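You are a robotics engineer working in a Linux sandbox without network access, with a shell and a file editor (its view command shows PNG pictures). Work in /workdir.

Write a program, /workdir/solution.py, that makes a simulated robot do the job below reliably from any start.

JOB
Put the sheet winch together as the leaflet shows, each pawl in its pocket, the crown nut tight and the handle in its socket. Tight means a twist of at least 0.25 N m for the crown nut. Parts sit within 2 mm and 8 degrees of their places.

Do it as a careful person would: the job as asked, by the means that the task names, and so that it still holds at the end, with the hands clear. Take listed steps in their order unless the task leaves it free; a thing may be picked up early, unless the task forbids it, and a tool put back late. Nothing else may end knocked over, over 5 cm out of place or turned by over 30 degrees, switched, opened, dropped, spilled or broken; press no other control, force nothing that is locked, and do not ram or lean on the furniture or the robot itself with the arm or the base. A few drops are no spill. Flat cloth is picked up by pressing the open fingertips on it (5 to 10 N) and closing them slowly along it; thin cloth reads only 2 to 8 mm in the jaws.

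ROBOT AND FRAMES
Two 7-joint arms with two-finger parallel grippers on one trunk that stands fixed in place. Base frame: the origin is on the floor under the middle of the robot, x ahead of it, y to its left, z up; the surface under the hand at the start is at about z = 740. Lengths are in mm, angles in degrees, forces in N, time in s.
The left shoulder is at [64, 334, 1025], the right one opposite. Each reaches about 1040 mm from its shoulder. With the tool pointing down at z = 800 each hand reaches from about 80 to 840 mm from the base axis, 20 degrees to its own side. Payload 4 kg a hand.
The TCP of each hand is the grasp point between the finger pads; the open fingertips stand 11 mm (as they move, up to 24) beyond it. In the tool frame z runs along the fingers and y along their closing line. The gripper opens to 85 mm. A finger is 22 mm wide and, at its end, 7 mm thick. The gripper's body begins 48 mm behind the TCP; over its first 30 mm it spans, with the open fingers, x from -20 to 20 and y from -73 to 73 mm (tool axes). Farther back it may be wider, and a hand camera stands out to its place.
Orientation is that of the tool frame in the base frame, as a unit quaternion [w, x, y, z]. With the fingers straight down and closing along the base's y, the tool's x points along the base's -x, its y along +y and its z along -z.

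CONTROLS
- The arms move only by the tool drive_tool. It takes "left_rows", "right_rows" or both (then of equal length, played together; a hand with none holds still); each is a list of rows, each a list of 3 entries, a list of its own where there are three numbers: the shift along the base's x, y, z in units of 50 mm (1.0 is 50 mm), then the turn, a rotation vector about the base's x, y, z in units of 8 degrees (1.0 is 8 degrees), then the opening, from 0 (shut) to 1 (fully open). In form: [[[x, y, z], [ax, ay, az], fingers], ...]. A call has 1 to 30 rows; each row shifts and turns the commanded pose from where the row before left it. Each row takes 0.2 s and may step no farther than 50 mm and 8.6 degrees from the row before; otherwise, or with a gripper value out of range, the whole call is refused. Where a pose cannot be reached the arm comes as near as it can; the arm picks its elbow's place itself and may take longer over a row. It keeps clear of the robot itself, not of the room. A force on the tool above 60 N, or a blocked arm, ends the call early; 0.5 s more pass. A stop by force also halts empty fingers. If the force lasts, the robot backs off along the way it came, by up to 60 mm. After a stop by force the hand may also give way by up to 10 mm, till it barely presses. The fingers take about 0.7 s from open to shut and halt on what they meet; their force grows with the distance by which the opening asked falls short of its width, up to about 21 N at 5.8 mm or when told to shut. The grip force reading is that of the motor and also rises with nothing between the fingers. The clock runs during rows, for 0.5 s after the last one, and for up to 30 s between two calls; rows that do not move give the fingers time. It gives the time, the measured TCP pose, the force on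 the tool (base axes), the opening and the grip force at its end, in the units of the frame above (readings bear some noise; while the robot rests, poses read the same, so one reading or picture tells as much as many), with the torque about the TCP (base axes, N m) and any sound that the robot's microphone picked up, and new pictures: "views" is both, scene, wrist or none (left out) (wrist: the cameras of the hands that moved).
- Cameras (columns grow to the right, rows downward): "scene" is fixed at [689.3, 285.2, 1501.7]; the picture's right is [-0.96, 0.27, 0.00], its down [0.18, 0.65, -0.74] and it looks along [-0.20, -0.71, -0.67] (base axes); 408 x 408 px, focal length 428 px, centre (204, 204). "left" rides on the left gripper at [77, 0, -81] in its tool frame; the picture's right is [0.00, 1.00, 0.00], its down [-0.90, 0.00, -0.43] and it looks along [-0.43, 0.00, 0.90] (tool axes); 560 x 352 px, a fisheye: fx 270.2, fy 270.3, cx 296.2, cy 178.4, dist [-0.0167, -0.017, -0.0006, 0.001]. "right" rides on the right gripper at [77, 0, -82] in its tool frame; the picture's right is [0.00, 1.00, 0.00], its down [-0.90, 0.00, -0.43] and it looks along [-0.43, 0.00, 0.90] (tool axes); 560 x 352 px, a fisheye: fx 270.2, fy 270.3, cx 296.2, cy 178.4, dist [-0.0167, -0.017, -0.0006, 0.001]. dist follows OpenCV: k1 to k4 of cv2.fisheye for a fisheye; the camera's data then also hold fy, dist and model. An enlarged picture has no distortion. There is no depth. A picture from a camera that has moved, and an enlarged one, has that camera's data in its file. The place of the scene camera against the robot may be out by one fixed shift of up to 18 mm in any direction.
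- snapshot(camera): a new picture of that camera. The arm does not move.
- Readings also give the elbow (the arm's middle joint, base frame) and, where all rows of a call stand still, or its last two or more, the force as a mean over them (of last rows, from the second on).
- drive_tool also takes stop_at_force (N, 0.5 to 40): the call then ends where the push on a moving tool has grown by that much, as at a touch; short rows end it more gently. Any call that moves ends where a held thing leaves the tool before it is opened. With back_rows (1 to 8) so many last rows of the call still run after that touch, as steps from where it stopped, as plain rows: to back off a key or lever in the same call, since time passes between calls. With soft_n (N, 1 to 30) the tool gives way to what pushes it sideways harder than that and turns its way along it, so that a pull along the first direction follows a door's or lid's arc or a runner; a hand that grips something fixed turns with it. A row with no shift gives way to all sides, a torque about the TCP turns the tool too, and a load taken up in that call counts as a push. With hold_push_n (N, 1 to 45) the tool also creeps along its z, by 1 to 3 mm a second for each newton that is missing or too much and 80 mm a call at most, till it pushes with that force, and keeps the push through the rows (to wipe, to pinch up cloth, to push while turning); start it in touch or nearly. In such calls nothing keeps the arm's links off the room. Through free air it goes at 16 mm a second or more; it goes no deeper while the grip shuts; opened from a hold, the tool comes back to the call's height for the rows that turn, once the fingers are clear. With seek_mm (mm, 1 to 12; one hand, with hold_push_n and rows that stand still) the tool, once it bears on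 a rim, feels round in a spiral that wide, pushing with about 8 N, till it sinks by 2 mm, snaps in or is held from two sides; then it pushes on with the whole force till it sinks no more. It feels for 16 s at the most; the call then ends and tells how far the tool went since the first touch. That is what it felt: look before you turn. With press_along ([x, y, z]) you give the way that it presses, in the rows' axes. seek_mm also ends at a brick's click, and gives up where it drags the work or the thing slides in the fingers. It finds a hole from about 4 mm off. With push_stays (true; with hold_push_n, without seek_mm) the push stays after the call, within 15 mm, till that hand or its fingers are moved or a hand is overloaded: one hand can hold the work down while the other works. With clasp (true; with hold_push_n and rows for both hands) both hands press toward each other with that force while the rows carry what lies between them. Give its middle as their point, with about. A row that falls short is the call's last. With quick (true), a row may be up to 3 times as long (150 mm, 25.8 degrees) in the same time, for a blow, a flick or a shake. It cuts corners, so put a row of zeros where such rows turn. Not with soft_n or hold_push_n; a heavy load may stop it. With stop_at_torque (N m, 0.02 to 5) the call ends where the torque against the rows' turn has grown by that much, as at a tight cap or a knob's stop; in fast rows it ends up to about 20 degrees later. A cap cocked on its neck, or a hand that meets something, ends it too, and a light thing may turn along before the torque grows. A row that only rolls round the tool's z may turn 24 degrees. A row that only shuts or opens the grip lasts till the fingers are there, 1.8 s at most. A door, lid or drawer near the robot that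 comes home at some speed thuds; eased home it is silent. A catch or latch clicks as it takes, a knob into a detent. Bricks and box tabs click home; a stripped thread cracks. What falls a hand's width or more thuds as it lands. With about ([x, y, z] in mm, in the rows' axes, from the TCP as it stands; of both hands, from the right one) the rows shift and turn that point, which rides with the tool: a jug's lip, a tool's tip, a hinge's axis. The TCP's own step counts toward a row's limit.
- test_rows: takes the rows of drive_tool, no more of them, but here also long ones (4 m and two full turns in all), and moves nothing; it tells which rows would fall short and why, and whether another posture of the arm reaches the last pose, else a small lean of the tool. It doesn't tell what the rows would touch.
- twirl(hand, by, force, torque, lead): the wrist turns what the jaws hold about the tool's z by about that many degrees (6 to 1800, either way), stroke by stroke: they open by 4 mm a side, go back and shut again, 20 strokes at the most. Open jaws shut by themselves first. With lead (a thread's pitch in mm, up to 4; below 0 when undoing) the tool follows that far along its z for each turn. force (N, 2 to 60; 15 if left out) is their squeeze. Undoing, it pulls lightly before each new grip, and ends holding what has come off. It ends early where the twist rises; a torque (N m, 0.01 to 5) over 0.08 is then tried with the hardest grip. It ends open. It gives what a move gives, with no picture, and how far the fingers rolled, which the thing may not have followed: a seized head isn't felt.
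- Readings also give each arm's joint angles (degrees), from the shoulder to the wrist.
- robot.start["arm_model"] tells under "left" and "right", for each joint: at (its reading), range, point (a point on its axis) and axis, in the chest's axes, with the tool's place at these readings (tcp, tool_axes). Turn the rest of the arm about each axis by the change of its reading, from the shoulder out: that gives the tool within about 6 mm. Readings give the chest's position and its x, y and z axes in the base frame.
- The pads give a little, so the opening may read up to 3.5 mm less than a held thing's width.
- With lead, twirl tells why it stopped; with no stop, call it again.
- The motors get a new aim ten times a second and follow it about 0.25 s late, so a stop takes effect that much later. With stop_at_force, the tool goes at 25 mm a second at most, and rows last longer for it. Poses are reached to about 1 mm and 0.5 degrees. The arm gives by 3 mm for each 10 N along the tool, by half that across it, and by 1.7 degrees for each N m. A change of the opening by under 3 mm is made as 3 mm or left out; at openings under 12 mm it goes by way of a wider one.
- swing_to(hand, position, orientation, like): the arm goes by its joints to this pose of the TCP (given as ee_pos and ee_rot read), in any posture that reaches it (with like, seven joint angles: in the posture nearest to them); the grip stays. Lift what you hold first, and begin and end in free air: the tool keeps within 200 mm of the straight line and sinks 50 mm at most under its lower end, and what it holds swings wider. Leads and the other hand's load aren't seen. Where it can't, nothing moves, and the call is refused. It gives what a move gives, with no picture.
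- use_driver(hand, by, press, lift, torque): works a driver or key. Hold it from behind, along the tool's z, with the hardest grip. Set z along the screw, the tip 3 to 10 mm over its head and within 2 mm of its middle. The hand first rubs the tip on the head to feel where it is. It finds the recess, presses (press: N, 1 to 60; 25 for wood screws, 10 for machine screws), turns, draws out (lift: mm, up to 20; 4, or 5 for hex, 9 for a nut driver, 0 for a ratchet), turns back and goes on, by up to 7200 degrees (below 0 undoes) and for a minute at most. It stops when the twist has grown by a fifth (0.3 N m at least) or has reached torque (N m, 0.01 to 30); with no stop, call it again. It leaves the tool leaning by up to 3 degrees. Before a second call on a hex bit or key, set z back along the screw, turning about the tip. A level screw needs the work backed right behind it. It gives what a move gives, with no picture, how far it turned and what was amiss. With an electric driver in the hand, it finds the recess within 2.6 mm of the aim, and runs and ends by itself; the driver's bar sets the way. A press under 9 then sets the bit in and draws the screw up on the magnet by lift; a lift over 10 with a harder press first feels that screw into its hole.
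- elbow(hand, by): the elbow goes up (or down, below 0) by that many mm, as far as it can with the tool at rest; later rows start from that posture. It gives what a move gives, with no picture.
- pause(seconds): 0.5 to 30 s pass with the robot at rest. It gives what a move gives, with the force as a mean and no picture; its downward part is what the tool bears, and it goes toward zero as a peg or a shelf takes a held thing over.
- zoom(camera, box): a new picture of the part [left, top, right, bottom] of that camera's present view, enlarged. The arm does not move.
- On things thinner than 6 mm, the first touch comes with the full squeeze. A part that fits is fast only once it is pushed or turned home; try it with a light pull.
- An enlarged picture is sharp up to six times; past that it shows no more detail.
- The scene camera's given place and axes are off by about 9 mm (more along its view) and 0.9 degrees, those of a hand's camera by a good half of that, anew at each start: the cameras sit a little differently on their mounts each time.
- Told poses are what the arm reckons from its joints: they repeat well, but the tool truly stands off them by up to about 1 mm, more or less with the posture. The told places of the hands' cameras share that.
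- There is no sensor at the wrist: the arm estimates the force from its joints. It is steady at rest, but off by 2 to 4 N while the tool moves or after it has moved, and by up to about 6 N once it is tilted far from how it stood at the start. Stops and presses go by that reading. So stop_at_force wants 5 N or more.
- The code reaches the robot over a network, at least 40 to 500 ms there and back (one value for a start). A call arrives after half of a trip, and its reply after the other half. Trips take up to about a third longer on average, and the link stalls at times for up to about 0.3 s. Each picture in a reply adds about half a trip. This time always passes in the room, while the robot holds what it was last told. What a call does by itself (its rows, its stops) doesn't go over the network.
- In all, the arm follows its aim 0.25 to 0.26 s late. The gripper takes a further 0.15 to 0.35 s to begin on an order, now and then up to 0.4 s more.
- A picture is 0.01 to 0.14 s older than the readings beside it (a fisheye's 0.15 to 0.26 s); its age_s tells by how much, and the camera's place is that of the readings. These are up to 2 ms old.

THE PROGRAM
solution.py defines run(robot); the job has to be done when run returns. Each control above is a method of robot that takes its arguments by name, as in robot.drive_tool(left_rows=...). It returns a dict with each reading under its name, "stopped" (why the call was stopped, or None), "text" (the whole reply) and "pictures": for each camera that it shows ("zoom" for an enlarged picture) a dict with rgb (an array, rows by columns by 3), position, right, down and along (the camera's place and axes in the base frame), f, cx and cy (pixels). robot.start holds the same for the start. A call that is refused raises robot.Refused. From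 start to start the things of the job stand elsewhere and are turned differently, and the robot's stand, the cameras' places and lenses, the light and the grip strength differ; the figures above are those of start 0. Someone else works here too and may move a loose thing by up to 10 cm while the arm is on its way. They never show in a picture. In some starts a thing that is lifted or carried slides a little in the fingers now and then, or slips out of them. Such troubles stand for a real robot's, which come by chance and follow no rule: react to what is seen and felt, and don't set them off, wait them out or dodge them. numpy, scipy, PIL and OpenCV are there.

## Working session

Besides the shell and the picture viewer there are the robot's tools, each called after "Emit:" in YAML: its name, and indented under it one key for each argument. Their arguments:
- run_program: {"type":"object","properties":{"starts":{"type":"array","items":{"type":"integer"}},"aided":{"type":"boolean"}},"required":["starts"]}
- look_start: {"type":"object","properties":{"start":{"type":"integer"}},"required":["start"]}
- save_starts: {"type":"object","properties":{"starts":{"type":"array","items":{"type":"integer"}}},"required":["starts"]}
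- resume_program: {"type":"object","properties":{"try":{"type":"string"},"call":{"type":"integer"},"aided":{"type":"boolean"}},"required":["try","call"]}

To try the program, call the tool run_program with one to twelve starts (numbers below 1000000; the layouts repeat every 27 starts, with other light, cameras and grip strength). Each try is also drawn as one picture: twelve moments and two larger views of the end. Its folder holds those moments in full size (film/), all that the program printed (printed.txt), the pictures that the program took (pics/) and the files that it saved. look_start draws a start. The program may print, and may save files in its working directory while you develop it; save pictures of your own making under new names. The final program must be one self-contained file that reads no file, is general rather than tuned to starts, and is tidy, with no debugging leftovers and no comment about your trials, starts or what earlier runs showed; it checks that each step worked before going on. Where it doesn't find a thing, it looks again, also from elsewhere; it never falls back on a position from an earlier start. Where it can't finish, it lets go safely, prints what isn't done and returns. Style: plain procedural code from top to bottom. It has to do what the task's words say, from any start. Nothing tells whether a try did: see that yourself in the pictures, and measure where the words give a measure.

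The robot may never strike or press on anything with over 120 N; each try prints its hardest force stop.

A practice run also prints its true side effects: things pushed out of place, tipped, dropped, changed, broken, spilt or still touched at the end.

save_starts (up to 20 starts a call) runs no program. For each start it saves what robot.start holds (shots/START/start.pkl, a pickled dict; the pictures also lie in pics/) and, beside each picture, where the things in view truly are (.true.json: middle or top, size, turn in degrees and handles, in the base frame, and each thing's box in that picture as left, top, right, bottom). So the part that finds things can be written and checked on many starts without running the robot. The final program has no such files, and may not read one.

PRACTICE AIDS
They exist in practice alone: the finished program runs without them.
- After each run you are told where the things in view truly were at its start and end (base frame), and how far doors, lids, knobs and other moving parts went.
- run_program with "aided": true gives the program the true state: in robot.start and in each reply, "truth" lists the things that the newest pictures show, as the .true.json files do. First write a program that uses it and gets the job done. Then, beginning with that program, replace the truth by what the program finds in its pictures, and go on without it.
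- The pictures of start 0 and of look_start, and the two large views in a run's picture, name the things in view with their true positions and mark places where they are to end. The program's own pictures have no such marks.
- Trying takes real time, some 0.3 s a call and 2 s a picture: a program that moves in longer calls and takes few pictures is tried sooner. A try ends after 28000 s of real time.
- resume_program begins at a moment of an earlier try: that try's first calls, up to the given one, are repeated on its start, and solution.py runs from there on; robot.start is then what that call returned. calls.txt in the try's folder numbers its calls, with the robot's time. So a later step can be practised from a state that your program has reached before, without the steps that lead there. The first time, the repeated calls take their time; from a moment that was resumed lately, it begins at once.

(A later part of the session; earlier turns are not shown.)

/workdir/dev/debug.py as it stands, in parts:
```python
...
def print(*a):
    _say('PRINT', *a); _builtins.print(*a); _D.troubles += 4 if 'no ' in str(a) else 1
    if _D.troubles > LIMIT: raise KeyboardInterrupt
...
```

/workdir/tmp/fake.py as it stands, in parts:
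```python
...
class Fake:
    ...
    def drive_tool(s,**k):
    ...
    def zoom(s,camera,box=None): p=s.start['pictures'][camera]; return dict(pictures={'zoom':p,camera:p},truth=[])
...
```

```bash
cd /workdir && n=$(grep -n "^def missed" solution.py | cut -d: -f1); sed -n "$((n-75)),$((n+110))p" solution.py
```

```text
            if found:
                return SimpleNamespace(hand=hand, tool=end.tools[found[2][0], found[1]], shift=frame(PUSH * way))
    return None


def plan_lift_out(job, thing):
    """For a pawl that lies cocked in the pocket: the hand and its pose to take it as if it sat there; or None."""
    if thing.kind.name == "pawl" and size(middle_of(thing) - moved(job.seat, thing.kind.shape.middle)) < 7:
        grip = thing.kind.grips[0]
        holds, costs = grasps(thing.kind, grip)
        for hand in sorted(job.hands, key=lambda hand: size(hand.shoulder - middle_of(thing))):
            end = stop_options(job, hand, grip.width, holds, LINE_UP, job.seat[None], 0, 25)
            found = cheapest(costs, [end], cloud(located(job, thing)), np.inf)
            if found:
                return SimpleNamespace(hand=hand, tool=end.tools[0, found[1]], width=grip.width)
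    return None


def seat_places(job, thing, seat):
    """A part's seat in all its guises. A ring on the post may also be let go above its seat, to slide down; the handle
    may first go in pointing another way, to be taken again from above."""
    height = seat[2, 3] - job.table
    lifts = np.r_[0, 3, 4.5, np.arange(8, 112 - height, 8)] if len(thing.kind.twins) >= 24 else np.zeros(1)
    twins = thing.kind.twins[thing.kind.twins[:, 2, 2] > 0]
    if thing.kind.name == "handle":
        twins = spun(times(range(0, 360, 45), Z))
    poses = (frame(times(lifts, Z))[:, None] @ seat @ twins).reshape(-1, 4, 4)
    lifts, final = np.repeat(lifts, len(twins)), thing.kind.round | (np.arange(len(poses)) == 0)
    return SimpleNamespace(poses=poses, final=final, extras=lifts / 18 + 5 * ~final,
                           rises=rise_to_clear(job, thing, seat) - lifts, exact=True)


def free_places(job, thing):
    """Poses on free spots of the bench: better those from which the thing settles upright, and turned like the
    seat that is to be filled."""
    kind, bench = thing.kind, job.base.pose
    ups = (np.r_[kind.rests, distinct(SIDES, kind.twins, 14)] @ kind.twins[:, :3, :3]).transpose(1, 0, 2)
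    ups = ups[np.arange(len(ups)), ups[..., 2].round(3).argmax(1)]
    ends = toppled(kind, ups)
    extras = angle_between(ends @ kind.twins[:, :3, :3], Z).min(0) / 5 + (angle_between(ups, ends) / 14) ** 1.5
    kept = np.union1d(range(len(kind.rests)), np.argsort(extras)[:36])
    attitudes = np.concatenate([spun(times(range(0, 360, 30), Z)) @ resting(kind, [up], [0]) for up in ups[kept]])
    extras = (np.repeat(extras[kept], 12) + job.chance.uniform(0, 1, len(attitudes))
              + angle_between((bench @ attitudes)[:, :3, 1], job.seat[:3, 1]) / 60)
    free = np.zeros((241, 101), np.uint8)
    free[14:-14, 2:-8] = 1
    taken = np.round((moved(inverse(bench), cloud(located(job)))[:, :2] + [200, 600]) / 5).astype(int)
    free[np.clip(taken[:, 1], 0, 240), np.clip(taken[:, 0], 0, 100)] = 0
    distance = 5 * cv2.distanceTransform(free, cv2.DIST_L2, 5)
    spots = grid_of(range(-130, 260, 25), range(-450, 451, 25))
    outline = swept(attitudes, surface(kind.shape, 16))[..., :2]
    room = np.array([pick_pixels(distance, (outline + spot[:2] + [200, 600]) / 5).min(1) for spot in spots])
    far = np.max([size(moved(bench, spots) - hand.shoulder) for hand in job.hands], axis=0)
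    cost = np.where(room > 9, 6 * np.exp(-room / 25), 99)
    cost = cost + (far / 150 + job.chance.uniform(0, 0.7, len(spots)))[:, None]
    chosen = np.array([(cost + 99 * (side * spots[:, 1:2] < 0)).argmin(0) for side in (1, -1)])
    extras = (extras + np.take_along_axis(cost, chosen, 0)).ravel()
    poses = (bench @ frame(spots[chosen]) @ attitudes).reshape(-1, 4, 4)[extras < 99]
    return SimpleNamespace(poses=poses, extras=extras[extras < 99], rises=np.full(len(poses), 30.0), exact=False)


# ---------------------------------------------------------------- picking and putting

CONFIRMED, TRUST = 0.19, 0.012


def around(thing, pose, margin):
    return (moved(pose, thing.kind.hull)[:, None] + margin * sphere(12)).reshape(-1, 3)


def back_off(job, hand, opening):
    set_fingers(job, hand, opening)
    play(job, hand, rows_along(hand, [drawn_back(hand.tool, RETREAT)], 10) + still(hand, 2))


def missed(hand, thing, tool):
    """Remember that the thing was not to be had there, and not in that way."""
    lose(thing)
    hand.shunned.append(tool)
    thing.kind.misses.append(thing.last)


def grip_and_lift(job, hand, thing, tool, width):
    if creep(job, hand, [drawn_back(tool, LINE_UP), tool], force=10) < 3:
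        set_fingers(job, hand, 0)
    if not -4 < hand.width - width < 2:
        missed(hand, thing, tool)
        back_off(job, hand, opening_for(width))
        raise Trouble("the %s was not gripped" % thing.kind.name)
    rise = rise_to_clear(job, thing, thing.pose)
    hand.load, hand.hold, hand.grip_width = thing, inverse(hand.tool) @ thing.pose, width
    lose(thing)
    if creep(job, hand, [frame(rise * Z) @ hand.tool], force=18) > 5:
        creep(job, hand, [tool])
        hand.load = None
        hand.shunned.append(tool)
        back_off(job, hand, opening_for(width))
        raise Trouble("the %s does not come up" % thing.kind.name)


def pick_up(job, thing, plan):
    """Look at the thing from close by, grip it and lift it clear."""
    hand, kind = plan.hand, thing.kind
    calibrate(job, hand)
    hand.opening, tool = opening_for(plan.width), plan.pose @ plan.grasp
    travel(job, hand, drawn_back(tool, APPROACH), [tool])
    view = look(job, hand, around(thing, plan.pose, 12))
    pose, score = best_fit(kind.shape, plan.pose, [view], covers_of(job, thing), 3, (5, 5, 0.3, 0.6, 0.6, 5), 4, TRUST)
    if score < CONFIRMED:
        missed(hand, thing, tool)
        raise Trouble("the %s is not where it was" % kind.name)
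    thing.pose = pose
    grip_and_lift(job, hand, thing, pose @ plan.grasp, plan.width)


def align(job, view, covers, point):
    """Move the view so that the base shows where it is known to be. Gives the shift that this makes at a point."""
    pose, score = refine(job.base.kind.shape, job.base.pose, [view], covers, 1.5, (1, 1, 1, 0.1, 0.1, 0.1))
    correction = job.base.pose @ inverse(pose)
    shift = moved(correction, point) - point
    if score < FOUND or size(shift) > 4:
        return np.zeros(3)
    view.pose = correction @ view.pose
    return shift


def true_up(job, hand, covers):
    """See from the base where the hand truly is."""
    view = look(job, hand, moved(job.base.pose, grid_of((-70, 70), (-70, 70)) + 20 * Z))
    shift = align(job, view, covers_of(job, job.base) + covers, hand.tool[:3, 3])
    hand.offset, hand.tool = hand.offset + shift, frame(shift) @ hand.tool


def slid_poses(hand, view):
    """Likely poses of a load that has slid or swung between the pads."""
    shape, pad = hand.load.kind.shape, frame((finger_reach(hand.grip_width) - 5) * Z)
    xx, xy, yy = cv2.split(view.energy / np.float32(4))
    headings = cv2.GaussianBlur(np.dstack([xx - yy, 2 * xy]) / (xx + yy + 40)[..., None], (0, 0), view.f / 130)
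    shifts, peaks = grid_of(np.arange(-18, 19, 1.5), np.arange(-18, 19, 1.5)) @ hand.tool[:3, [0, 2, 1]].T, []
    for pose in hand.tool @ pad @ spun(times(range(-120, 121, 4), Y)) @ inverse(pad) @ hand.hold:
        index = showing(view, shape, pose, [])
        points, ahead = moved(pose, shape.points[index]), moved(pose, (shape.points + shape.along)[index])
        angle = 2 * np.radians(bearing(project(view, ahead) - project(view, points)))
        wanted = -np.c_[np.cos(angle), np.sin(angle)] * shape.length[index, None] / (shape.length[index].sum() + 60)
        merit = np.einsum("sni,ni->s", pick_pixels(headings, project(view, points + shifts[:, None])), wanted)
        peaks.append((merit.max(), frame(shifts[merit.argmax()]) @ pose))
    return [pose for _, pose in sorted(peaks, key=lambda peak: -peak[0])[:10]]


def slack_in_grip(hand, pose):
    """How far a load at this pose would be from touching both pads."""
    tip, points = finger_reach(hand.grip_width), moved(inverse(hand.tool) @ pose, hand.load.kind.skin)
    beyond = np.maximum(abs(points[:, [0, 2]] - [0, tip - 19]) - [11, 19], 0)
    return max(np.hypot(size(beyond), 3 * (points[:, 1] - side * hand.grip_width / 2)).min() for side in (1, -1))


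def measure_hold(job, hand, widely=True):
    """See how the load sits in the fingers, if asked also far from where it was. Tells whether it was made out."""
    def merit(fit):
        return (fit[1] - 0.05 * np.log1p(distance_between(shape, fit[0], pose))
                - 0.03 * max(slack_in_grip(hand, fit[0]) - 2, 0))

    shape, pose, covers = hand.load.kind.shape, hand.tool @ hand.hold, covers_of(job)
    view = look(job, hand, around(hand.load, pose, 12))
    best = best_fit(shape, pose, [view], covers, 3, (1.5, 1.5, 1.5, 2, 2, 2), 5, TRUST)
    if widely and (best[1] < FOUND + 0.15 or distance_between(shape, best[0], pose) > 1.5):
        view = look(job, hand, around(hand.load, pose, 15 + shape.radius / 2))
        slid = max((best_fit(shape, guess, [view], covers, 2, LOOSE, 1) for guess in slid_poses(hand, view)), key=merit)
        slid = max(slid, best_fit(shape, slid[0], [view], covers, 3, LOOSE, 5), key=merit)
        if merit(slid) > max(merit(best) + 0.03 + hand.load.kind.leeway, 0.15):
            best = slid
    if best[1] < CONFIRMED - hand.load.kind.leeway:
        return False
    hand.hold = inverse(hand.tool) @ best[0]
    return True


def load_shows(job, hand, tool):
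    """Whether most of the load would be in sight of the camera at a tool pose."""
    return in_sight((tool @ CAMERA)[:3, 3], moved(tool @ hand.hold, hand.load.kind.hull), covers_of(job)).mean() > 0.4


def hold_over(job, hand, places, place):
    """Bring the load over one of the places, or just beside it, and check its hold there. Gives that place and the tool
    poses over it and at it."""
    for looks in range(4):
```

```bash
cd /workdir && sed -n 1,122p dev/s7_plan.py; cat dev/s2_kinds.py
```

```text
# ---------------------------------------------------------------- choosing how to hold a thing

APPROACH, LINE_UP, RETREAT, PUSH = 65, 45, 35, 45


def drawn_back(tools, distance):
    return tools @ frame(-distance * Z)


def opening_for(width):
    return min(width + 10, OPEN)


def grasps(kind, grip):
    """The tool poses (in the kind's frame) that take a grip well enough without touching the part elsewhere, and
    what each costs."""
    if grip.grasps is None:
        leans = [*range(-180, 180, 15), -5, 5, -7.5, 7.5, -10, 10, -22, 22, -112, 112]
        side, lean, depth, aside = np.array(list(itertools.product(
            (1, -1), leans, (-2, 0, 1.7, 3, 4.5, 7, 10, 14), (0, -4, 4, -7, 7, -9, 9)))).T
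        y = times(side, grip.line)
        z = turn(lean[:, None] * y) @ -unit(grip.contact)
        x = np.cross(y, z)
        tools = frame(grip.point + (depth - finger_reach(grip.width))[:, None] * z + aside[:, None] * x,
                      np.stack([x, y, z], -1))
        stretch = times(np.linspace(-0.5, 0.5, 21), grip.contact)
        inside = (11 - abs(x @ stretch.T - aside[:, None])) / 6, (depth[:, None] - z @ stretch.T) / 3
        touch = np.clip(inside, 0, 1).prod(0).mean(1) * size(grip.contact)
        space, skin = hand_space(grip.width + 5, grip.width + 10, APPROACH), surface(kind.shape, 3)
        good = [k for k in np.flatnonzero(touch > min(3.2, 0.5 * size(grip.contact)))
                if gap(space, moved(inverse(tools[k]), skin)).min() > 1.4]
        cost = grip.cost + 14 / np.maximum(touch, 1) + abs(aside) / 25 + x @ grip.point / 100
        grip.grasps = tools[good], cost[good]
    return grip.grasps


def rise_to_clear(job, thing, pose):
    """How far a thing has to rise from a pose to be above all that stands within its outline."""
    hull, points = moved(pose, thing.kind.hull), cloud(located(job, thing))
    sides = ConvexHull(hull[:, :2]).equations
    within = (points[:, :2] @ sides[:, :2].T + sides[:, 2]).max(1) < 3
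    return max(points[within, 2].max(initial=0) - hull[:, 2].min(), 8) + 12


def crowding(room):
    return np.where(room > 1.2, 7 / np.maximum(room, 1) ** 2, np.inf)


def stop_options(job, hand, width, holds, back, poses, extras, rises):
    """One end of a carry: the tool at each pose of the thing (rows) with each hold (columns), and the cost so far."""
    tools = poses[:, None] @ holds
    corners = np.concatenate([solid.reshape(-1, 3) for w in (width, opening_for(width)) for solid in hand_solids(w)])
    corners = np.r_[corners, corners * [1, -1, 1]]
    corners = corners[ConvexHull(corners).vertices].astype(np.float32)
    lowest = (tools[..., 2, :3].astype(np.float32) @ corners.T + np.minimum(corners[:, 2], 0) / 15).min(-1)
    cost = (np.reshape(extras, (-1, 1)) + crowding(tools[..., 2, 3] + lowest - job.table + 1.4)
            + (angle_between(tools[..., :3, 2], -Z) / 55) ** 2)
    alive = np.isfinite(cost)
    raised = frame(times(np.broadcast_to(np.reshape(rises, (-1, 1)), cost.shape)[alive], Z)) @ tools[alive]
    stops = tools[alive], drawn_back(tools[alive], back), raised
    cost[alive] += np.max([strain(hand, stop) for stop in stops], axis=0)
    space = hand_space(width, opening_for(width), back, back == APPROACH and width < 30)
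    return SimpleNamespace(tools=tools, plain=cost, cost=cost.copy(), space=space)


def cheapest(costs, ends, points, bound):
    """The best hold and its row at each end, if it costs less than the bound. The room round the hand is measured
    only for the best so far; the nearest point found there is then held against all the other options."""
    while True:
        total = costs + sum(end.cost.min(0) for end in ends)
        if total.min(initial=np.inf) >= bound:
            return None
        column = total.argmin()
        rows = [end.cost[:, column].argmin() for end in ends]
        for end, row in zip(ends, rows):
            local = moved(inverse(end.tools[row, column]), points)
            near = np.flatnonzero((abs(local[:, 0]) < 125) & (abs(local[:, 1]) < 100) & (local[:, 2] < 40))
            rooms = np.array([gap([piece], local[near]) for piece in end.space])
            if rooms.min(initial=99) < 10:
                piece, nearest = np.unravel_index(rooms.argmin(), rooms.shape)
                alive = np.isfinite(end.cost) & (total < bound)
                tools = end.tools[alive]
                offsets = np.einsum("ni,nij->nj", points[near[nearest]] - tools[:, :3, 3], tools[:, :3, :3])
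                room = gap([end.space[piece]], offsets)
                end.cost[alive] = np.maximum(end.cost[alive], end.plain[alive] + crowding(room))
        cost = costs[column] + sum(end.cost[row, column] for end, row in zip(ends, rows))
        if cost < min(total[column] + 0.25, bound):
            return cost, column, rows


def plan_carry(job, thing, places):
    """The hand and the grasp (on one of the thing's twin poses) to carry it to one of the places, or None."""
    best, kind, points = None, thing.kind, cloud(located(job, thing))
    twins = thing.pose @ spun(kind.round * bearing(thing.pose[2]) * Z) @ kind.twins
    twins, rise = twins[twins[:, 2, 2] > twins[:, 2, 2].max() - 1], rise_to_clear(job, thing, thing.pose)
    for grip, hand in itertools.product([grip for grip in kind.grips if grip.exact or not places.exact], job.hands):
        holds, costs = grasps(kind, grip)
        picks = stop_options(job, hand, grip.width, holds, APPROACH, twins, 0, rise)
        usable = np.flatnonzero(np.isfinite(picks.cost).any(0))
        usable = usable[np.argsort(costs[usable] + job.chance.uniform(0, 4, len(usable)))[:150000 // len(places.poses)]]
        ends = [stop_options(job, hand, grip.width, holds[usable], *end)
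                for end in ((APPROACH, twins, 0, rise), (RETREAT, places.poses, places.extras, places.rises))]
        change = 2 * (not hand.calibrated) + size(hand.tool[:3, 3] - job.base.pose[:3, 3]) / 2000
        found = cheapest(costs[usable] + change, ends, points, best.cost if best else np.inf)
        if found:
            cost, column, rows = found
            best = SimpleNamespace(cost=cost, hand=hand, width=grip.width, pose=twins[rows[0]], place=rows[1],
                                   grasp=holds[usable[column]])
    DEBUG("plan", job, thing, places, best)  # DEV
    return best


def plan_put(job, hand, places, favourite):
    """Which of the places suits the load as it now sits in the fingers."""
    extras = places.extras + 2.0 * (np.arange(len(places.poses)) != favourite)
    holds = inverse(hand.hold)[None]
    end = stop_options(job, hand, hand.grip_width, holds, RETREAT, places.poses, extras, places.rises)
    found = cheapest(np.zeros(1), [end], cloud(located(job)), np.inf)
    return found[2][0] if found else None



# ---------------------------------------------------------------- the parts

def sphere(count):
    """Directions spread evenly all round."""
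    height, angle = 1 - 2 * np.arange(count) / (count - 1), np.arange(count) * np.pi * (3 - np.sqrt(5))
    return np.c_[np.sqrt(1 - height ** 2)[:, None] * np.c_[np.cos(angle), np.sin(angle)], height]


SIDES = sphere(400)
SIDE_TREE = cKDTree(SIDES)


def distinct(directions, twins, apart):
    kept = []
    for direction in directions:
        if not kept or angle_between((twins[:, :3, :3] @ direction)[:, None], np.array(kept)).min() > apart:
            kept.append(direction)
    return np.array(kept)


def make_kind(name, shape, grips=(), turns=1, flips=False, lift=0.0, spacing=2, leeway=0.0):
    """A kind of thing. Its twins are the moves that leave it looking the same, its rests the directions in it that
    can point up when it lies on a level top."""
    twins = spun(times(np.arange(turns) * 360 / turns, Z))
    if flips:
        twins = np.r_[twins, twins @ frame(2 * shape.middle[2] * Z, turn(180 * Y))]
    volumes = np.linalg.det(shape.triangles)
    weight = volumes @ shape.triangles.sum(1) / 4 / volumes.sum()
    hull = ConvexHull(shape.vertices - weight)
    downs, heights = hull.equations[:, :3], -hull.equations[:, 3]
    order = np.argsort(heights + downs[:, 2] / 100)
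    steady = ((downs * heights[:, None]) @ downs.T < heights + 1e-4).all(1)
    return SimpleNamespace(name=name, shape=shape, grips=grips, twins=twins, round=turns > 4, lift=lift, weight=weight,
                           hull=shape.vertices[hull.vertices], rests=distinct(-downs[order[steady[order]]], twins, 25),
                           skin=surface(shape, spacing), leeway=leeway, misses=[])


def toppled(kind, ups):
    """What points up in the end, if the kind is let go on a level top with each of these directions up."""
    for _ in range(50):
        near = unit(ups[:, None] + 0.04 * sphere(40))
        ups = near[np.arange(len(ups)), (near @ (kind.hull - kind.weight).T).min(2).argmax(1)]
    return ups


def make_grip(point, line, width, contact, exact=True, cost=0.0):
    """A place for the pads: the point between them, their closing line, the width there, and the stretch (a vector)
    along which they can touch. Only an exact grip will do for fitting the part."""
    return SimpleNamespace(point=np.array(point, float), line=line, width=float(width), contact=contact, exact=exact,
                           cost=cost, grasps=None)


def make_kinds():
    def across(width, low, high, cost=0.0):
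        return make_grip((low + high) / 2 * Z, Y, width, (high - low) * Z, cost=cost)

    def plain_ring(name, shape, **options):
        width, _, height = np.ptp(shape.vertices, axis=0)
        return make_kind(name, shape, [across(width, 0, height)], 24, True, **options)

    pawl = make_shape(prism(teardrop(6, 12, 2.5), 0, 15, 0.8), spacing=1.5)
    pawl_grips = [make_grip([0, 0.5, 7.5], turn(angle * Z) @ Y, 23, 15 * Z, angle == 0) for angle in (0, -11, 11)]
    pawl_grips += [make_grip([0, -5, 7.5], X, 12, 15 * Z, False), make_grip([0, -1, 7.5], Z, 15, 10 * X, False)]
    for angle in (-33, 33, -52, 52, -71, 71):
        line = turn(angle * Z) @ Y
        ends = pawl.vertices[np.argsort(pawl.vertices @ line)[[0, -1]]]
        pawl_grips.append(make_grip([*ends.mean(0)[:2], 7.5], line, np.ptp(ends @ line), 15 * Z, False, 6))
    feeder_grips = [make_grip(4.5 * Z, turn(angle * Z) @ Y, 46, 9 * Z) for angle in (0, -25, 25, -48, 48)]
    feeder_grips += [make_grip([-35, 0, 4.5], Y, 18, 9 * Z, cost=1), make_grip([-12, 0, 4.5], X, 70, 9 * Z, cost=1),
                     make_grip([-24, 0, 4.5], Z, 9, 18 * Y, False), make_grip([0, 18, 4.5], Z, 9, 9 * Y, False),
                     make_grip([0, -17, 4.5], Z, 9, 11 * Y, False)]
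    handle_grips = [make_grip([x, 0, 5.5], line, width, contact, cost=abs(x - 78) / 12) for x in (50, 65, 78, 92, 110)
                    for line, width, contact in ((Y, 28 - x / 25, 11 * Z), (Z, 11, 22 * Y))]
    handle_grips += [make_grip([150, 0, 55], turn(angle * Z) @ X, 26.8, 30 * Z, False, 8) for angle in (0, 45, 90, 135)]
    kinds = [make_kind("base", winch_base(), turns=4),
             make_kind("racks", racks()),
             make_kind("leaflet", leaflet_stand(), spacing=6),
             make_kind("pawl", pawl, pawl_grips, flips=True),
             make_kind("spindle", winch_spindle(), [across(20, 75, 97)], 8, lift=8, leeway=0.05),
             plain_ring("thrust washer", ring(15.35, 25.5, 4), lift=17),
             plain_ring("roller bearing", ring(16.1, 20.5, 22, 0.6), leeway=0.06),
             plain_ring("bearing spacer", ring(15.35, 19.5, 10)),
             make_kind("drum", winch_drum(), [across(58, 30, 57), make_grip([0, 46.5, 4], Y, 5, 8 * Z, False)], 24),
             make_kind("wide-bore jaw", jaw(20.95, 26, 16), [across(52, 5, 16), across(76, 0, 5, 2)], 24),
             plain_ring("stripper ring", ring(26.35, 29.8, 10.5)),
             make_kind("crown jaw", jaw(15.35, 25, 14), [across(50, 5, 14), across(76, 0, 5, 2)], 24),
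             plain_ring("nylon washer", ring(15.35, 24, 3.8), lift=17),
             make_kind("feeder arm", feeder_arm(), feeder_grips),
             plain_ring("crown nut", crown_nut()),
             make_kind("handle", winch_handle(), handle_grips)]
    return {kind.name: kind for kind in kinds}


def resting(kind, ups, yaws):
    """Poses with each of these directions up, at each yaw: the middle over the origin, the lowest point at z = 0."""
    axes = np.array([turn(yaw * Z) @ turn(turn_between(up, Z)) for up in ups
                     for yaw in yaws[:1 if kind.round and abs(up[2]) > 0.999 else None]])
    place = -axes @ kind.shape.middle
    place[:, 2] = -(axes[:, 2] @ kind.hull.T).min(1)
    return frame(place, axes)


def middle_of(thing):
    return moved(thing.pose, thing.kind.shape.middle)


def located(job, *left_out):
    return [thing for thing in job.things if thing.pose is not None and not any(thing is other for other in left_out)]


def loose(job, *left_out):
    return [thing for thing in located(job, *left_out) if not thing.fixed]


def lose(thing):
    thing.last, thing.pose = middle_of(thing), None


def cloud(things):
    """Points all over these things."""
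    return np.concatenate([moved(thing.pose, thing.kind.skin) for thing in things] + [np.zeros((1, 3))])


def covers_of(job, *left_out):
    return [(thing.kind.shape, thing.pose) for thing in located(job, *left_out)]
```

```bash
cd /workdir && cat dev/s5_motion.py; cat dev/debug.py
```

```text
# ---------------------------------------------------------------- moving the arms

class Trouble(Exception):
    """A step did not go as it should."""


OPEN = 85.2
AT_EASE = [-60, 12, 0, 83, 0, 85, 0]
CAMERA = frame([76.9, 0, -81.5], turn(-25.49 * Y) @ turn(90 * Z))


def make_hand(start, name):
    model = start["arm_model"][name]
    shoulder, elbow, wrist = np.array(model["point"])[[1, 3, 5]]
    return SimpleNamespace(name=name, shoulder=np.r_[model["point"][0][:2], shoulder[2]] + start["chest position"],
                           links=(size(elbow - shoulder), size(wrist - elbow), size(model["tcp"] - wrist)),
                           roll_sign=-np.sign(np.dot(model["axis"][6], model["tool_axes"][2])),
                           lens=start["pictures"][name], mount=np.eye(4), calibrated=False, offset=np.zeros(3),
                           reading_offset=np.zeros(3), opening=OPEN, load=None, shunned=[])


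def note(job, reply):
    """Take over the readings of a reply."""
    for hand in job.hands:
        axes = Rotation.from_quat(np.roll(reply[hand.name + "_ee_rot"], -1)).as_matrix()
        hand.reading = np.array(reply[hand.name + "_ee_pos"])
        hand.tool = frame(hand.reading + hand.reading_offset + hand.offset, axes)
        hand.width = reply[hand.name + "_gripper_width"]
        hand.joints = np.array(reply[hand.name + "_joint angles"])
        hand.elbow = np.array(reply[hand.name + "_elbow"])
    return reply


def posture(hand, tools):
    """For tool poses, with the elbow on top: the arm's stretch (mm), its three wrist angles and the elbow's place."""
    upper, fore, last = hand.links
    x, y, z, place = np.moveaxis(tools[..., :3, :], -1, 0)
    wrist = place - last * z - hand.shoulder
    stretch, out = size(wrist), unit(wrist)
    side = unit(np.cross(Z, out))
    ahead = np.clip((stretch ** 2 + fore ** 2 - upper ** 2) / (2 * stretch * fore), -1, 1)[..., None]
    forearm = ahead * out - np.sqrt(1 - ahead ** 2) * np.cross(out, side)
    twist = np.degrees(np.arctan2(np.sum(z * side, -1), np.sum(z * np.cross(side, forearm), -1)))
    roll = np.degrees(np.arctan2(np.sum(forearm * y, -1), np.sum(forearm * x, -1)))
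    return stretch, twist, angle_between(forearm, z), roll, hand.shoulder + wrist - fore * forearm


def spare(hand, tools):
    """How far tool poses stay from each limit of the arm: 1 is ample, 0 the least to plan with, -0.5 the stop."""
    stretch, twist, bend, roll, _ = posture(hand, tools)
    return np.array([(hand.links[0] + hand.links[1] - 8 - stretch) / 15, (stretch - 275) / 30, (110 - abs(twist)) / 30,
                     (bend - 15) / 12, (114 - bend) / 6, (166 - abs(roll)) / 20])


def strain(hand, tools):
    """How awkward tool poses are: about 0 at ease, 1 near a limit, infinite beyond; more near poses that failed."""
    left = spare(hand, tools)
    cost = np.where(left.min(0) > 0, np.exp(-np.maximum(left, 0)).sum(0), np.inf)
    for failed in hand.shunned:
        cost = cost + 4 * np.exp(-np.sum(((tools - failed) / [0.7, 0.7, 0.7, 120]) ** 2, (-1, -2)))
    return cost


def glide(hand, start, goal, step):
    """Poses on the straight way to the goal, eased in and out; the tool rolls the way that its last joint allows."""
    lean = turn_between(start[:3, 2], goal[:3, 2])
    short = bearing((turn(lean) @ start[:3, :3]).T @ goal[:3, 0])
    for roll in (short, short - np.copysign(360, short)):
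        count = int(max(size(goal[:3, 3] - start[:3, 3]), np.hypot(size(lean), roll) * 5.5) / step) + 3
        pace = np.minimum(np.minimum(np.arange(count), np.arange(count)[::-1]) + 0.5, 2)
        share = np.r_[0, np.cumsum(pace)] / pace.sum()
        poses = frame(start[:3, 3] + times(share, goal[:3, 3] - start[:3, 3]),
                      turn(times(share, lean)) @ start[:3, :3] @ turn(times(share * roll, Z)))
        rolls = np.r_[hand.roll_sign * hand.joints[6] if start is hand.tool else 0, posture(hand, poses)[3]]
        if abs(np.unwrap(rolls, period=360)[-1]) < 180 or abs(short) < 10:
            break
    return poses[1:]


def route(job, hand, goal):
    """Corners of a way to a tool pose on which the hand and its load stay clear of everything, or None."""
    def room(poses, floor=0):
        places = swept(poses, points)
        return np.minimum(tree.query(places, distance_upper_bound=23)[0], places[..., 2] - job.table - floor).min(-1)

    def free(first, last, least, floor=0):
        poses = glide(hand, first, last, 14)
        need = np.minimum(least + 0.1 * size(poses[:, :3, 3] - first[:3, 3]), 22)
        return ((spare(hand, poses) > limit).all()
                and all((room(poses[k::5], floor) >= need[k::5]).all() for k in range(min(5, len(poses)))))

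    def ways_out(end):
        aside = np.r_[[[0, 0]], circle(35, corners=8), circle(90, corners=16), circle(180, corners=8)]
        places = end[:3, 3] + [[x, y, z] for z in (0, 30, 60, 100, 150, 220) for x, y in aside]
        swing = bearing(places - hand.shoulder) - bearing(end[:3, 3] - hand.shoulder)
        poses = frame(places, turn(times(swing, Z)) @ end[:3, :3])
        poses = [pose for pose in poses[(spare(hand, poses) > limit + 0.1).all(0)] if room(pose, 85) >= 22]
        least = max(min(room(end), 22) - 3, 0)
        return poses, lru_cache(None)(lambda k: free(end, poses[k], min(least, 8)))

    def connect(first, last, depth):
        (outs, out_free), (ins, in_free) = ways_out(first), ways_out(last)
        pairs = sorted(itertools.product(range(len(outs)), range(len(ins))), key=lambda pair: (
            size(np.diff(np.array([first, outs[pair[0]], ins[pair[1]], last])[:, :3, 3], axis=0)) @ [1.5, 1, 1.5]))
        for tried, (i, j) in enumerate((i, j) for i, j in pairs if out_free(i) and in_free(j)):
            if tried % (1 + tried // 30) == 0 and free(outs[i], ins[j], 22, 75):
                return [first, outs[i], ins[j], last]
        for i, j in job.chance.permutation([(i, j) for i, j in pairs if out_free(i) and in_free(j)])[:4 * depth]:
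            between = connect(outs[i], ins[j], depth - 1)
            if between:
                return [first, *between, last]
        return None

    tree = cKDTree(cloud(located(job)), balanced_tree=False)
    points = gripper(round(max(hand.width, hand.opening))).points
    if hand.load:
        points = np.r_[points, moved(hand.hold, surface(hand.load.kind.shape, 8))]
    limit = np.minimum(np.minimum(spare(hand, hand.tool), spare(hand, goal)), 0)[:, None] - 0.2
    corners = connect(hand.tool, goal, 1)
    return corners and ([pose for before, pose in zip(corners, corners[1:]) if not np.allclose(before, pose)] or [goal])


def still(hand, count):
    return [[[0, 0, 0], [0, 0, 0], float(hand.opening / OPEN)]] * count


def rows_along(hand, corners, step):
    poses = [hand.tool]
    for corner in corners:
        poses.extend(glide(hand, poses[-1], corner, step))
    return [[((after[:3, 3] - before[:3, 3]) / 50).tolist(),
             (turn_vector(after[:3, :3] @ before[:3, :3].T) / 8).tolist(),
             float(hand.opening / OPEN)] for before, after in zip(poses, poses[1:])]


def play(job, hand, rows, **options):
    """Run rows and see that the load is still there. Tells why the arm stopped early, if it did."""
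    for first in range(0, len(rows), 30):
        reply = note(job, job.robot.drive_tool(**{hand.name + "_rows": rows[first:first + 30]}, **options))
        if hand.load and ("left the tool" in str(reply["stopped"]) or hand.width < hand.grip_width / 2):
            thing, hand.load = hand.load, None
            thing.last = (hand.tool @ hand.hold)[:3, 3]
            raise Trouble("the %s slipped out of the fingers" % thing.kind.name)
        if reply["stopped"]:
            return reply["stopped"]
    return None


def creep(job, hand, corners, step=5, force=8):
    """Move gently and stop at a touch. Tells how far the tool stays from the end."""
    play(job, hand, rows_along(hand, corners, step) + still(hand, 1), stop_at_force=force)
    return size(hand.tool[:3, 3] - corners[-1][:3, 3])


def set_fingers(job, hand, opening):
    hand.opening = min(opening, OPEN)
    play(job, hand, still(hand, 5))


def try_to_go(job, hand, goal, then=()):
    """Go to a pose round all that is known, if the arm can get there and on to the further poses."""
    if size(posture(hand, hand.tool)[4] - hand.elbow) > 90:
        with suppress(job.robot.Refused):
            note(job, job.robot.elbow(hand=hand.name, by=float(posture(hand, hand.tool)[4][2] - hand.elbow[2] + 10)))
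    corners = route(job, hand, goal)
    DEBUG("route", hand, goal, corners)  # DEV
    if corners is None:
        return False
    trials = (rows_along(hand, [*corners, *then], step) for step in itertools.count(45, 15))
    trial = next(rows for rows in trials if len(rows) <= 30)
    if "fall short" in job.robot.test_rows(**{hand.name + "_rows": trial})["text"]:
        return False
    rows = rows_along(hand, corners, 36 if hand.load else 45) + still(hand, 2)
    for row in [] if hand.load or len(corners) < 2 else rows[:len(rows_along(hand, corners[:1], 45))]:
        row[2] = float(np.clip(hand.width / OPEN, 0, 1))
    stopped = play(job, hand, rows)
    if stopped:
        hand.shunned.append(goal)
        raise Trouble("the %s hand was stopped: %s" % (hand.name, stopped))
    return size(hand.tool[:3, 3] - goal[:3, 3]) < 6


def park(job, hand):
    """Bring the hand out to its own side, with the arm at ease."""
    way = turn(np.sign(hand.shoulder[1]) * 60 * Z)
    goal = frame(hand.shoulder + way @ [400, 0, 75], way @ turn(180 * X))
    if size(hand.tool[:3, 3] - goal[:3, 3]) > 20:
        inward, rise = (hand.shoulder - hand.tool[:3, 3]) * [1, 1, 0], goal[2, 3] - hand.tool[2, 3]
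        above = frame(times([0.1, 0.3, -0.2], inward) + rise * Z) @ hand.tool
        if not any(try_to_go(job, hand, pose) for pose in [goal, *above]) and hand.tool[2, 3] < job.table + 260:
            raise Trouble("the %s hand cannot get clear" % hand.name)
    if size(hand.tool[:3, 3] - goal[:3, 3]) > 20 or abs(hand.joints - AT_EASE).max() > 45:
        note(job, job.robot.swing_to(hand=hand.name, position=goal[:3, 3].tolist(), like=AT_EASE,
                                     orientation=np.roll(Rotation.from_matrix(goal[:3, :3]).as_quat(), 1).tolist()))


def travel(job, hand, goal, then=()):
    """Bring the tool to a pose, with the other hand out of the way."""
    park(job, next(other for other in job.hands if other is not hand))
    if try_to_go(job, hand, goal, then):
        return
    if abs(hand.joints[2]) > 45:
        park(job, hand)
        if try_to_go(job, hand, goal, then):
            return
    hand.shunned.append([goal, *then][-1])
    raise Trouble("the %s hand cannot get there" % hand.name)


# ---------------------------------------------------------------- taking pictures

def zoom_box(hand, points):
    """The square of the hand's fisheye picture that holds the points."""
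    lens, local = hand.lens, moved(inverse(hand.tool @ CAMERA @ hand.mount), points)
    angle = np.minimum(np.arctan2(size(local[:, :2]), local[:, 2]), 1.4)[:, None]
    angle = angle * np.polyval([*lens["dist"][::-1], 1], angle ** 2)
    limit = np.array(lens["rgb"].shape[1::-1])
    pixels = np.clip(unit(local[:, :2]) * angle * [lens["f"], lens["fy"]] + [lens["cx"], lens["cy"]], 0, limit)
    half = int(np.clip(np.ptp(pixels, axis=0).max() / 2, 55, limit[1] / 2 - 1))
    middle = np.clip((pixels.min(0) + pixels.max(0)) / 2, half, limit - half).astype(int)
    return np.r_[middle - half, middle + half].tolist()


def look(job, hand, points=None):
    """A view of the points, or of all that lies ahead of the fingers. The camera's told place is finer than the
    reading of the tool's pose, so it is taken over."""
    middle = int(hand.lens["cx"])
    boxes = [[middle + left, top, middle + left + 134, top + 134] for left in (-195, -67, 61) for top in (0, 124)]
    view = make_view([job.robot.zoom(camera=hand.name, box=box)["pictures"]["zoom"]
                      for box in (boxes if points is None else [zoom_box(hand, points)])])
    view.told = frame(hand.offset) @ view.pose
    view.pose, hand.tool = view.told @ hand.mount, view.told @ inverse(CAMERA)
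    hand.reading_offset = hand.tool[:3, 3] - hand.offset - hand.reading
    view.covers = [(gripper(round(hand.width)).shape, hand.tool)]
    return view


def go_to_view(job, hand, target, distance, wish, heading=None):
    """Bring the hand's camera to look at a point, as nearly as possible from the wished direction."""
    axes = leaning_axes(20, 10, 60)
    tools = frame(target + distance * axes[:, :, 2], axes @ turn(170 * X)) @ inverse(CAMERA @ hand.mount)
    cost = angle_between(axes[:, :, 2], wish) / 10 + abs(posture(hand, tools)[3]) / 100
    if heading is not None:
        cost += angle_between(tools[:, :3, 1], np.cross(heading, Z)) / 20
    tree, hand.opening = cKDTree(cloud(located(job))[::5]), OPEN
    for _ in range(5):
        total = cost + 2 * strain(hand, tools)
        for tool in tools[np.argsort(total)[:np.isfinite(total).sum()]]:
            if tree.query(moved(tool, gripper(OPEN).points), distance_upper_bound=40)[0].min() > 35:
                with suppress(Trouble):
                    return travel(job, hand, tool)
                break
    raise Trouble("the %s hand cannot look there" % hand.name)


import time as _time, pickle as _pickle, builtins as _builtins, traceback as _tb
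np.set_printoptions(precision=1, suppress=True, linewidth=250)
_D = SimpleNamespace(log=None, t0=_time.time(), n=0, calls=0, t=0, troubles=0, first=0)
def _say(*a):
    if _D.log is None: _D.log = open('log.txt', 'w')
    _builtins.print('%4d c%d t%d' % (_time.time() - _D.t0, _D.calls, _D.t), *[round(float(x), 2) if isinstance(x, (float, np.floating)) else x for x in a], file=_D.log, flush=True)
def print(*a):
    _say('PRINT', *a); _builtins.print(*a); _D.troubles += 4 if 'no ' in str(a) else 1
    if _D.troubles > LIMIT: raise KeyboardInterrupt
LIMIT, RESUME = 9, None
def _diff(kind, pose, ref): return moved(pose, kind.shape.middle) - moved(ref, kind.shape.middle), turn_vector(pose[:3, :3] @ ref[:3, :3].T)
def DEBUG(what, *a):
    if what == 'fit': return
    if what in ('found', 'review'): return _say(what, a[0].name, moved(a[1], a[0].shape.middle), 'up', a[1][2, :3], a[2], a[3])
    if what == 'route': return a[2] is None and _say('NO ROUTE', a[0].name, a[0].tool[:3, 3], a[1][:3, 3], a[1][:3, 2])
    if what == 'step':
        _pickle.dump({k: ([(t.kind.name, t.pose, t.last, t.fixed) for t in v] if k == 'things' else v) for k, v in vars(a[0]).items() if k not in ('robot', 'base', 'racks')}, open('job%02d.pkl' % (a[1] + _D.first), 'wb'))
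        return _say('STEP', a[1] + _D.first, a[2], __import__('resource').getrusage(0).ru_maxrss // 1024)
    if what == 'plan':
        job, thing, places, b = a
        if not b: return _say('NO PLAN', thing.kind.name, places.exact)
        p, q = b.pose @ b.grasp, places.poses[b.place] @ b.grasp
        return _say('plan' if places.exact else 'ASIDE', thing.kind.name, b.hand.name, 'cost', b.cost, 'w', b.width, 'lean %d %d' % (angle_between(p[:3, 2], -Z), angle_between(q[:3, 2], -Z)), 'hold', moved(inverse(b.grasp), thing.kind.shape.middle), 'at', p[:3, 3], 'to', places.poses[b.place][:3, 3], places.poses[b.place][2, :3])
    if what == 'view':
        tag, view, kind, pose, score = a[:5]; _D.n += 1; im = view.rgb[..., ::-1].copy()
        if pose is not None:
            i = showing(view, kind.shape, pose, [])
            for u in project(view, moved(pose, kind.shape.points[i])): cv2.circle(im, tuple(int(x * 16) for x in u), 6, (255, 255, 0), -1, cv2.LINE_AA, 4)
        if len(a) > 6: _pickle.dump(dict(jpg=cv2.imencode('.jpg', view.rgb, [1, 97])[1], pose=view.pose, f=view.f, centre=view.centre, tool=view.covers[0][1], width=[h.width for h in a[6].hands], load=a[7] and a[7].grip_width, kind=kind.name, fit=pose, score=score, ref=a[5], things=[(t.kind.name, t.pose) for t in located(a[6])]), open('p%03d_%s.pkl' % (_D.n, tag), 'wb'))
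        cv2.imwrite('v%03d_%s.jpg' % (_D.n, tag), im)
        return _say('v%03d' % _D.n, tag, kind.name, score, *(_diff(kind, pose, a[5]) if len(a) > 5 else [] if pose is None else [pose[:3, 3]]))
    _say(what, *a)
class _Robot:
    def __init__(s, r): s.r = r; s.start = r.start; s.Refused = r.Refused
    def __getattr__(s, name):
        def call(**k):
            try: r = getattr(s.r, name)(**k)
            except s.Refused as e: _say('REFUSED', name, e); raise
            _D.calls += 1; _D.t = r.get('t', _D.t)
            odd = [l for l in r.get('text', '').split('\n') if any(w in l for w in ('short', 'sound', 'heard', 'thud', 'click', 'crack', 'first touch'))]
            if r.get('stopped') or odd or name in ('swing_to', 'elbow'): _say('call', name, r.get('stopped'), *odd)
            return r
        return call
_run = run
def run(robot):
    global persist
    if RESUME:
        import base64; n, state = RESUME[0], _pickle.loads(base64.b64decode(RESUME[1])); real, skip = persist, [1, 2, 3]; _D.first, _D.calls = n, RESUME[2]
        robot.start['pictures'] = dict(left=None, right=None)
        def persist(job, *a):
            if not skip: return real(job, *a)
            if skip.pop() == 1:
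                for t, (_, t.pose, t.last, t.fixed) in zip(job.things, state.pop('things')): pass
                vars(job).update(state); note(job, robot.start); SEATS[:] = SEATS[n:]
            return True
    try: _run(_Robot(robot))
    except KeyboardInterrupt: _builtins.print('gave up (dev limit)')
    except Exception: _say('CRASH', _tb.format_exc()); _builtins.print('CRASH, see log.txt')
```

```bash
cd /workdir && grep -n "def finger_reach" -A8 dev/s*.py; cat > solution.py <<'EOF'
import numpy as np, cv2
def run(robot):
    s = robot.start
    h = 'left' if s['left_ee_pos'][2] < s['right_ee_pos'][2] else 'right'
    def show(tag, r): print(tag, r[h+'_ee_pos'], r[h+'_ee_rot'], 'F', r[h+'_wrist_force'], 'w', r[h+'_gripper_width'], 'g', r[h+'_grip_force'], r.get('stopped'))
    def go(rows, **k): return robot.drive_tool(**{h+'_rows': rows}, **k)
    ims = []
    def shot(): ims.append(cv2.resize(robot.zoom(camera=h, box=[196, 150, 396, 350])['pictures']['zoom']['rgb'][..., ::-1], (600, 600)))
    o = s[h+'_gripper_width'] / 85.2
    show('start', s); shot()
    show('shut', go([[[0,0,0],[0,0,0],0]] * 5)); shot()
    show('open', go([[[0,0,0],[0,0,0],o]] * 5))
    for k in range(8):
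        r = go([[[0,0,-0.02],[0,0,0],o]] + [[[0,0,0],[0,0,0],o]] * 2); show('down', r)
        if r[h+'_wrist_force'][2] - s[h+'_wrist_force'][2] > 7: break
    cv2.imwrite('both.png', np.hstack(ims))
EOF
```

```text
dev/s1_shapes.py:282:def finger_reach(width):
dev/s1_shapes.py-283-    """How far the fingertips stand beyond the TCP at an opening."""
dev/s1_shapes.py-284-    return np.sqrt(57.5 ** 2 - (width / 2 - 5.7) ** 2) - 33
dev/s1_shapes.py-285-
dev/s1_shapes.py-286-
dev/s1_shapes.py-287-def hand_solids(width):
dev/s1_shapes.py-288-    """The hand's convex pieces at an opening, from the tip of the finger on the +y side back to the wrist."""
dev/s1_shapes.py-289-    side, tip = width / 2, finger_reach(width)
dev/s1_shapes.py-290-    return [block(-11, 11, side, side + 8, tip - 37.5, tip), block(-7.5, 7.5, side + 8, side + 14, tip - 37.5, tip - 6),
```

Emit:
resume_program:
  try: "037_start240"
  call: 888

```text
start 240: the program ran to its end; ended at 1802 s after 12 calls; force stops 0; side effects: winch washer is still touched; picture: runs/038_start240/film.png
truly, at the start (base frame, mm): pawl middle [462.0, -236.0, 747.0], turned -140.0 degrees; pawl middle [625.0, -22.0, 747.0], turned -7.0 degrees; pawl middle [869.0, 72.0, 747.0], turned -39.0 degrees; pawl middle [634.0, 49.0, 747.0], turned -40.0 degrees; winch spindle middle [770.0, -280.0, 796.0], turned -90.0 degrees; thrust washer middle [758.0, 230.0, 759.0], turned -88.0 degrees; roller bearing middle [519.0, 106.0, 751.0], turned 81.0 degrees; bearing spacer middle [837.0, 170.0, 745.0], turned 86.0 degrees; roller bearing middle [767.0, -177.0, 751.0], turned 31.0 degrees; winch drum middle [572.0, 304.0, 768.0], turned -92.0 degrees; wide-bore jaw middle [520.0, -152.0, 748.0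], turned -53.0 degrees; stripper ring middle [703.0, -465.0, 745.0], turned -110.0 degrees; crown jaw middle [676.0, -242.0, 747.0], turned 105.0 degrees; nylon washer middle [760.0, 145.0, 759.0], turned -90.0 degrees; feeder arm middle [730.0, 76.0, 760.0], turned -109.0 degrees; winch handle middle [633.0, -395.0, 781.0], turned 2.0 degrees
truly, at the end (base frame, mm): pawl middle [625.0, -107.0, 776.0], turned 135.0 degrees; pawl middle [673.0, -106.0, 776.0], turned 45.0 degrees; pawl middle [627.0, -154.0, 776.0], turned -135.0 degrees; pawl middle [674.0, -153.0, 776.0], turned -45.0 degrees; winch spindle middle [650.0, -130.0, 860.0], turned -117.0 degrees; thrust washer middle [650.0, -130.0, 783.0], turned 151.0 degrees; roller bearing middle [650.0, -130.0, 828.0], turned 9.0 degrees; bearing spacer middle [649.0, -130.0, 812.0], turned 64.0 degrees; roller bearing middle [650.0, -130.0, 796.0], turned 91.0 degrees; winch drum middle [650.0, -130.0, 802.0], turned -44.0 degrees; wide-bore jaw middle [650.0, -130.0, 839.0], turned -111.0 degrees; stripper ring middle [650.0, -130.0, 841.0], turned -44.0 degrees; crown jaw middle [650.0, -131.0, 854.0], turned 147.0 degrees; nylon washer middle [590.0, 77.0, 742.0], turned 179.0 degrees; feeder arm middle [726.0, 106.0, 765.0], turned -176.0 degrees; winch handle middle [633.0, -395.0, 781.0], turned 2.0 degrees
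start [590.2, 64.6, 761.6] [0.001, 1.0, 0.029, 0.001] F [1.4, 0.2, 0.6] w 58.0 g 0.2 None
shut [591.1, 65.2, 766.1] [0.0, 1.0, 0.028, 0.004] F [1.6, -0.7, 4.3] w 0.0 g 14.9 None
open [591.1, 65.3, 766.3] [0.0, 1.0, 0.028, 0.003] F [1.2, 0.5, -0.5] w 58.5 g 0.1 None
down [590.0, 64.1, 761.2] [0.0, 1.0, 0.028, 0.003] F [1.5, 0.5, 0.5] w 58.5 g 0.3 None
down [590.1, 64.1, 761.1] [-0.001, 1.0, 0.028, 0.002] F [1.4, 0.1, 1.9] w 58.5 g 0.4 None
down [590.2, 64.3, 761.0] [-0.002, 1.0, 0.029, 0.003] F [0.9, -0.2, 3.2] w 58.5 g 0.4 None
down [590.3, 65.3, 760.7] [-0.003, 1.0, 0.029, 0.003] F [0.4, -0.3, 4.2] w 58.8 g 1.2 None
down [590.0, 65.9, 760.4] [-0.004, 1.0, 0.029, 0.002] F [0.4, 0.1, 5.5] w 59.1 g 1.7 None
down [590.0, 66.0, 760.4] [-0.004, 1.0, 0.029, 0.003] F [0.5, 0.1, 5.4] w 59.1 g 1.7 None
down [590.3, 67.1, 759.6] [-0.005, 1.0, 0.029, 0.003] F [0.5, 0.8, 6.1] w 59.6 g 1.8 None
down [590.3, 67.0, 759.4] [-0.006, 1.0, 0.029, 0.004] F [0.5, 1.2, 7.0] w 59.9 g 2.6 None
```

View /workdir/runs/038_start240/both.png

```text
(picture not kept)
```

```bash
cd /workdir && cp tmp/final_v3.py solution.py; ls runs/038_start240; cat runs/038_start240/calls.txt | tail -15
```

```text
both.png
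calls.txt
film
film.png
pics
printed.txt
solution.py
886 1778.8 s drive_tool
887 1779.1 s zoom
888 1784.0 s drive_tool
889 1784.3 s zoom
890 1787.5 s drive_tool
891 1787.8 s zoom
892 1791.0 s drive_tool
893 1792.5 s drive_tool
894 1793.8 s drive_tool
895 1795.3 s drive_tool
896 1796.7 s drive_tool
897 1798.1 s drive_tool
898 1799.5 s drive_tool
899 1800.9 s drive_tool
900 1802.3 s drive_tool
```

```bash
cd /workdir && cat > solution.py <<'EOF'
import numpy as np, cv2
def run(robot):
    s = robot.start
    h = 'left' if s['left_ee_pos'][2] < s['right_ee_pos'][2] else 'right'
    def show(tag, r): print(tag, r[h+'_ee_pos'], 'F', r[h+'_wrist_force'], 'w', r[h+'_gripper_width'], 'g', r[h+'_grip_force'], r.get('stopped'))
    def go(rows, **k): return robot.drive_tool(**{h+'_rows': rows}, **k)
    def rows(dz, o, n): return [[[0,0,dz/50],[0,0,0],o]] * n
    ims = []
    def shot(): ims.append(cv2.resize(robot.zoom(camera=h, box=[196, 150, 396, 350])['pictures']['zoom']['rgb'][..., ::-1], (400, 400)))
    o = s[h+'_gripper_width'] / 85.2
    show('start', s)
    for k in range(3):
        show('feel', go(rows(-1, o, 9) + rows(0, o, 1), stop_at_force=5))
        r = go(rows(0, 0, 5)); show('shut', r)
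        r = go(rows(4, 0, 5) + rows(0, 0, 1), stop_at_force=18); show('lift', r); shot()
        r = go(rows((s[h+'_ee_pos'][2] - r[h+'_ee_pos'][2]) / 5, 0, 5) + rows(0, 0, 1), stop_at_force=8); show('back', r)
        show('open', go(rows(0, o, 5)))
    cv2.imwrite('both.png', np.hstack(ims))
EOF
```

```text
(no output)
```

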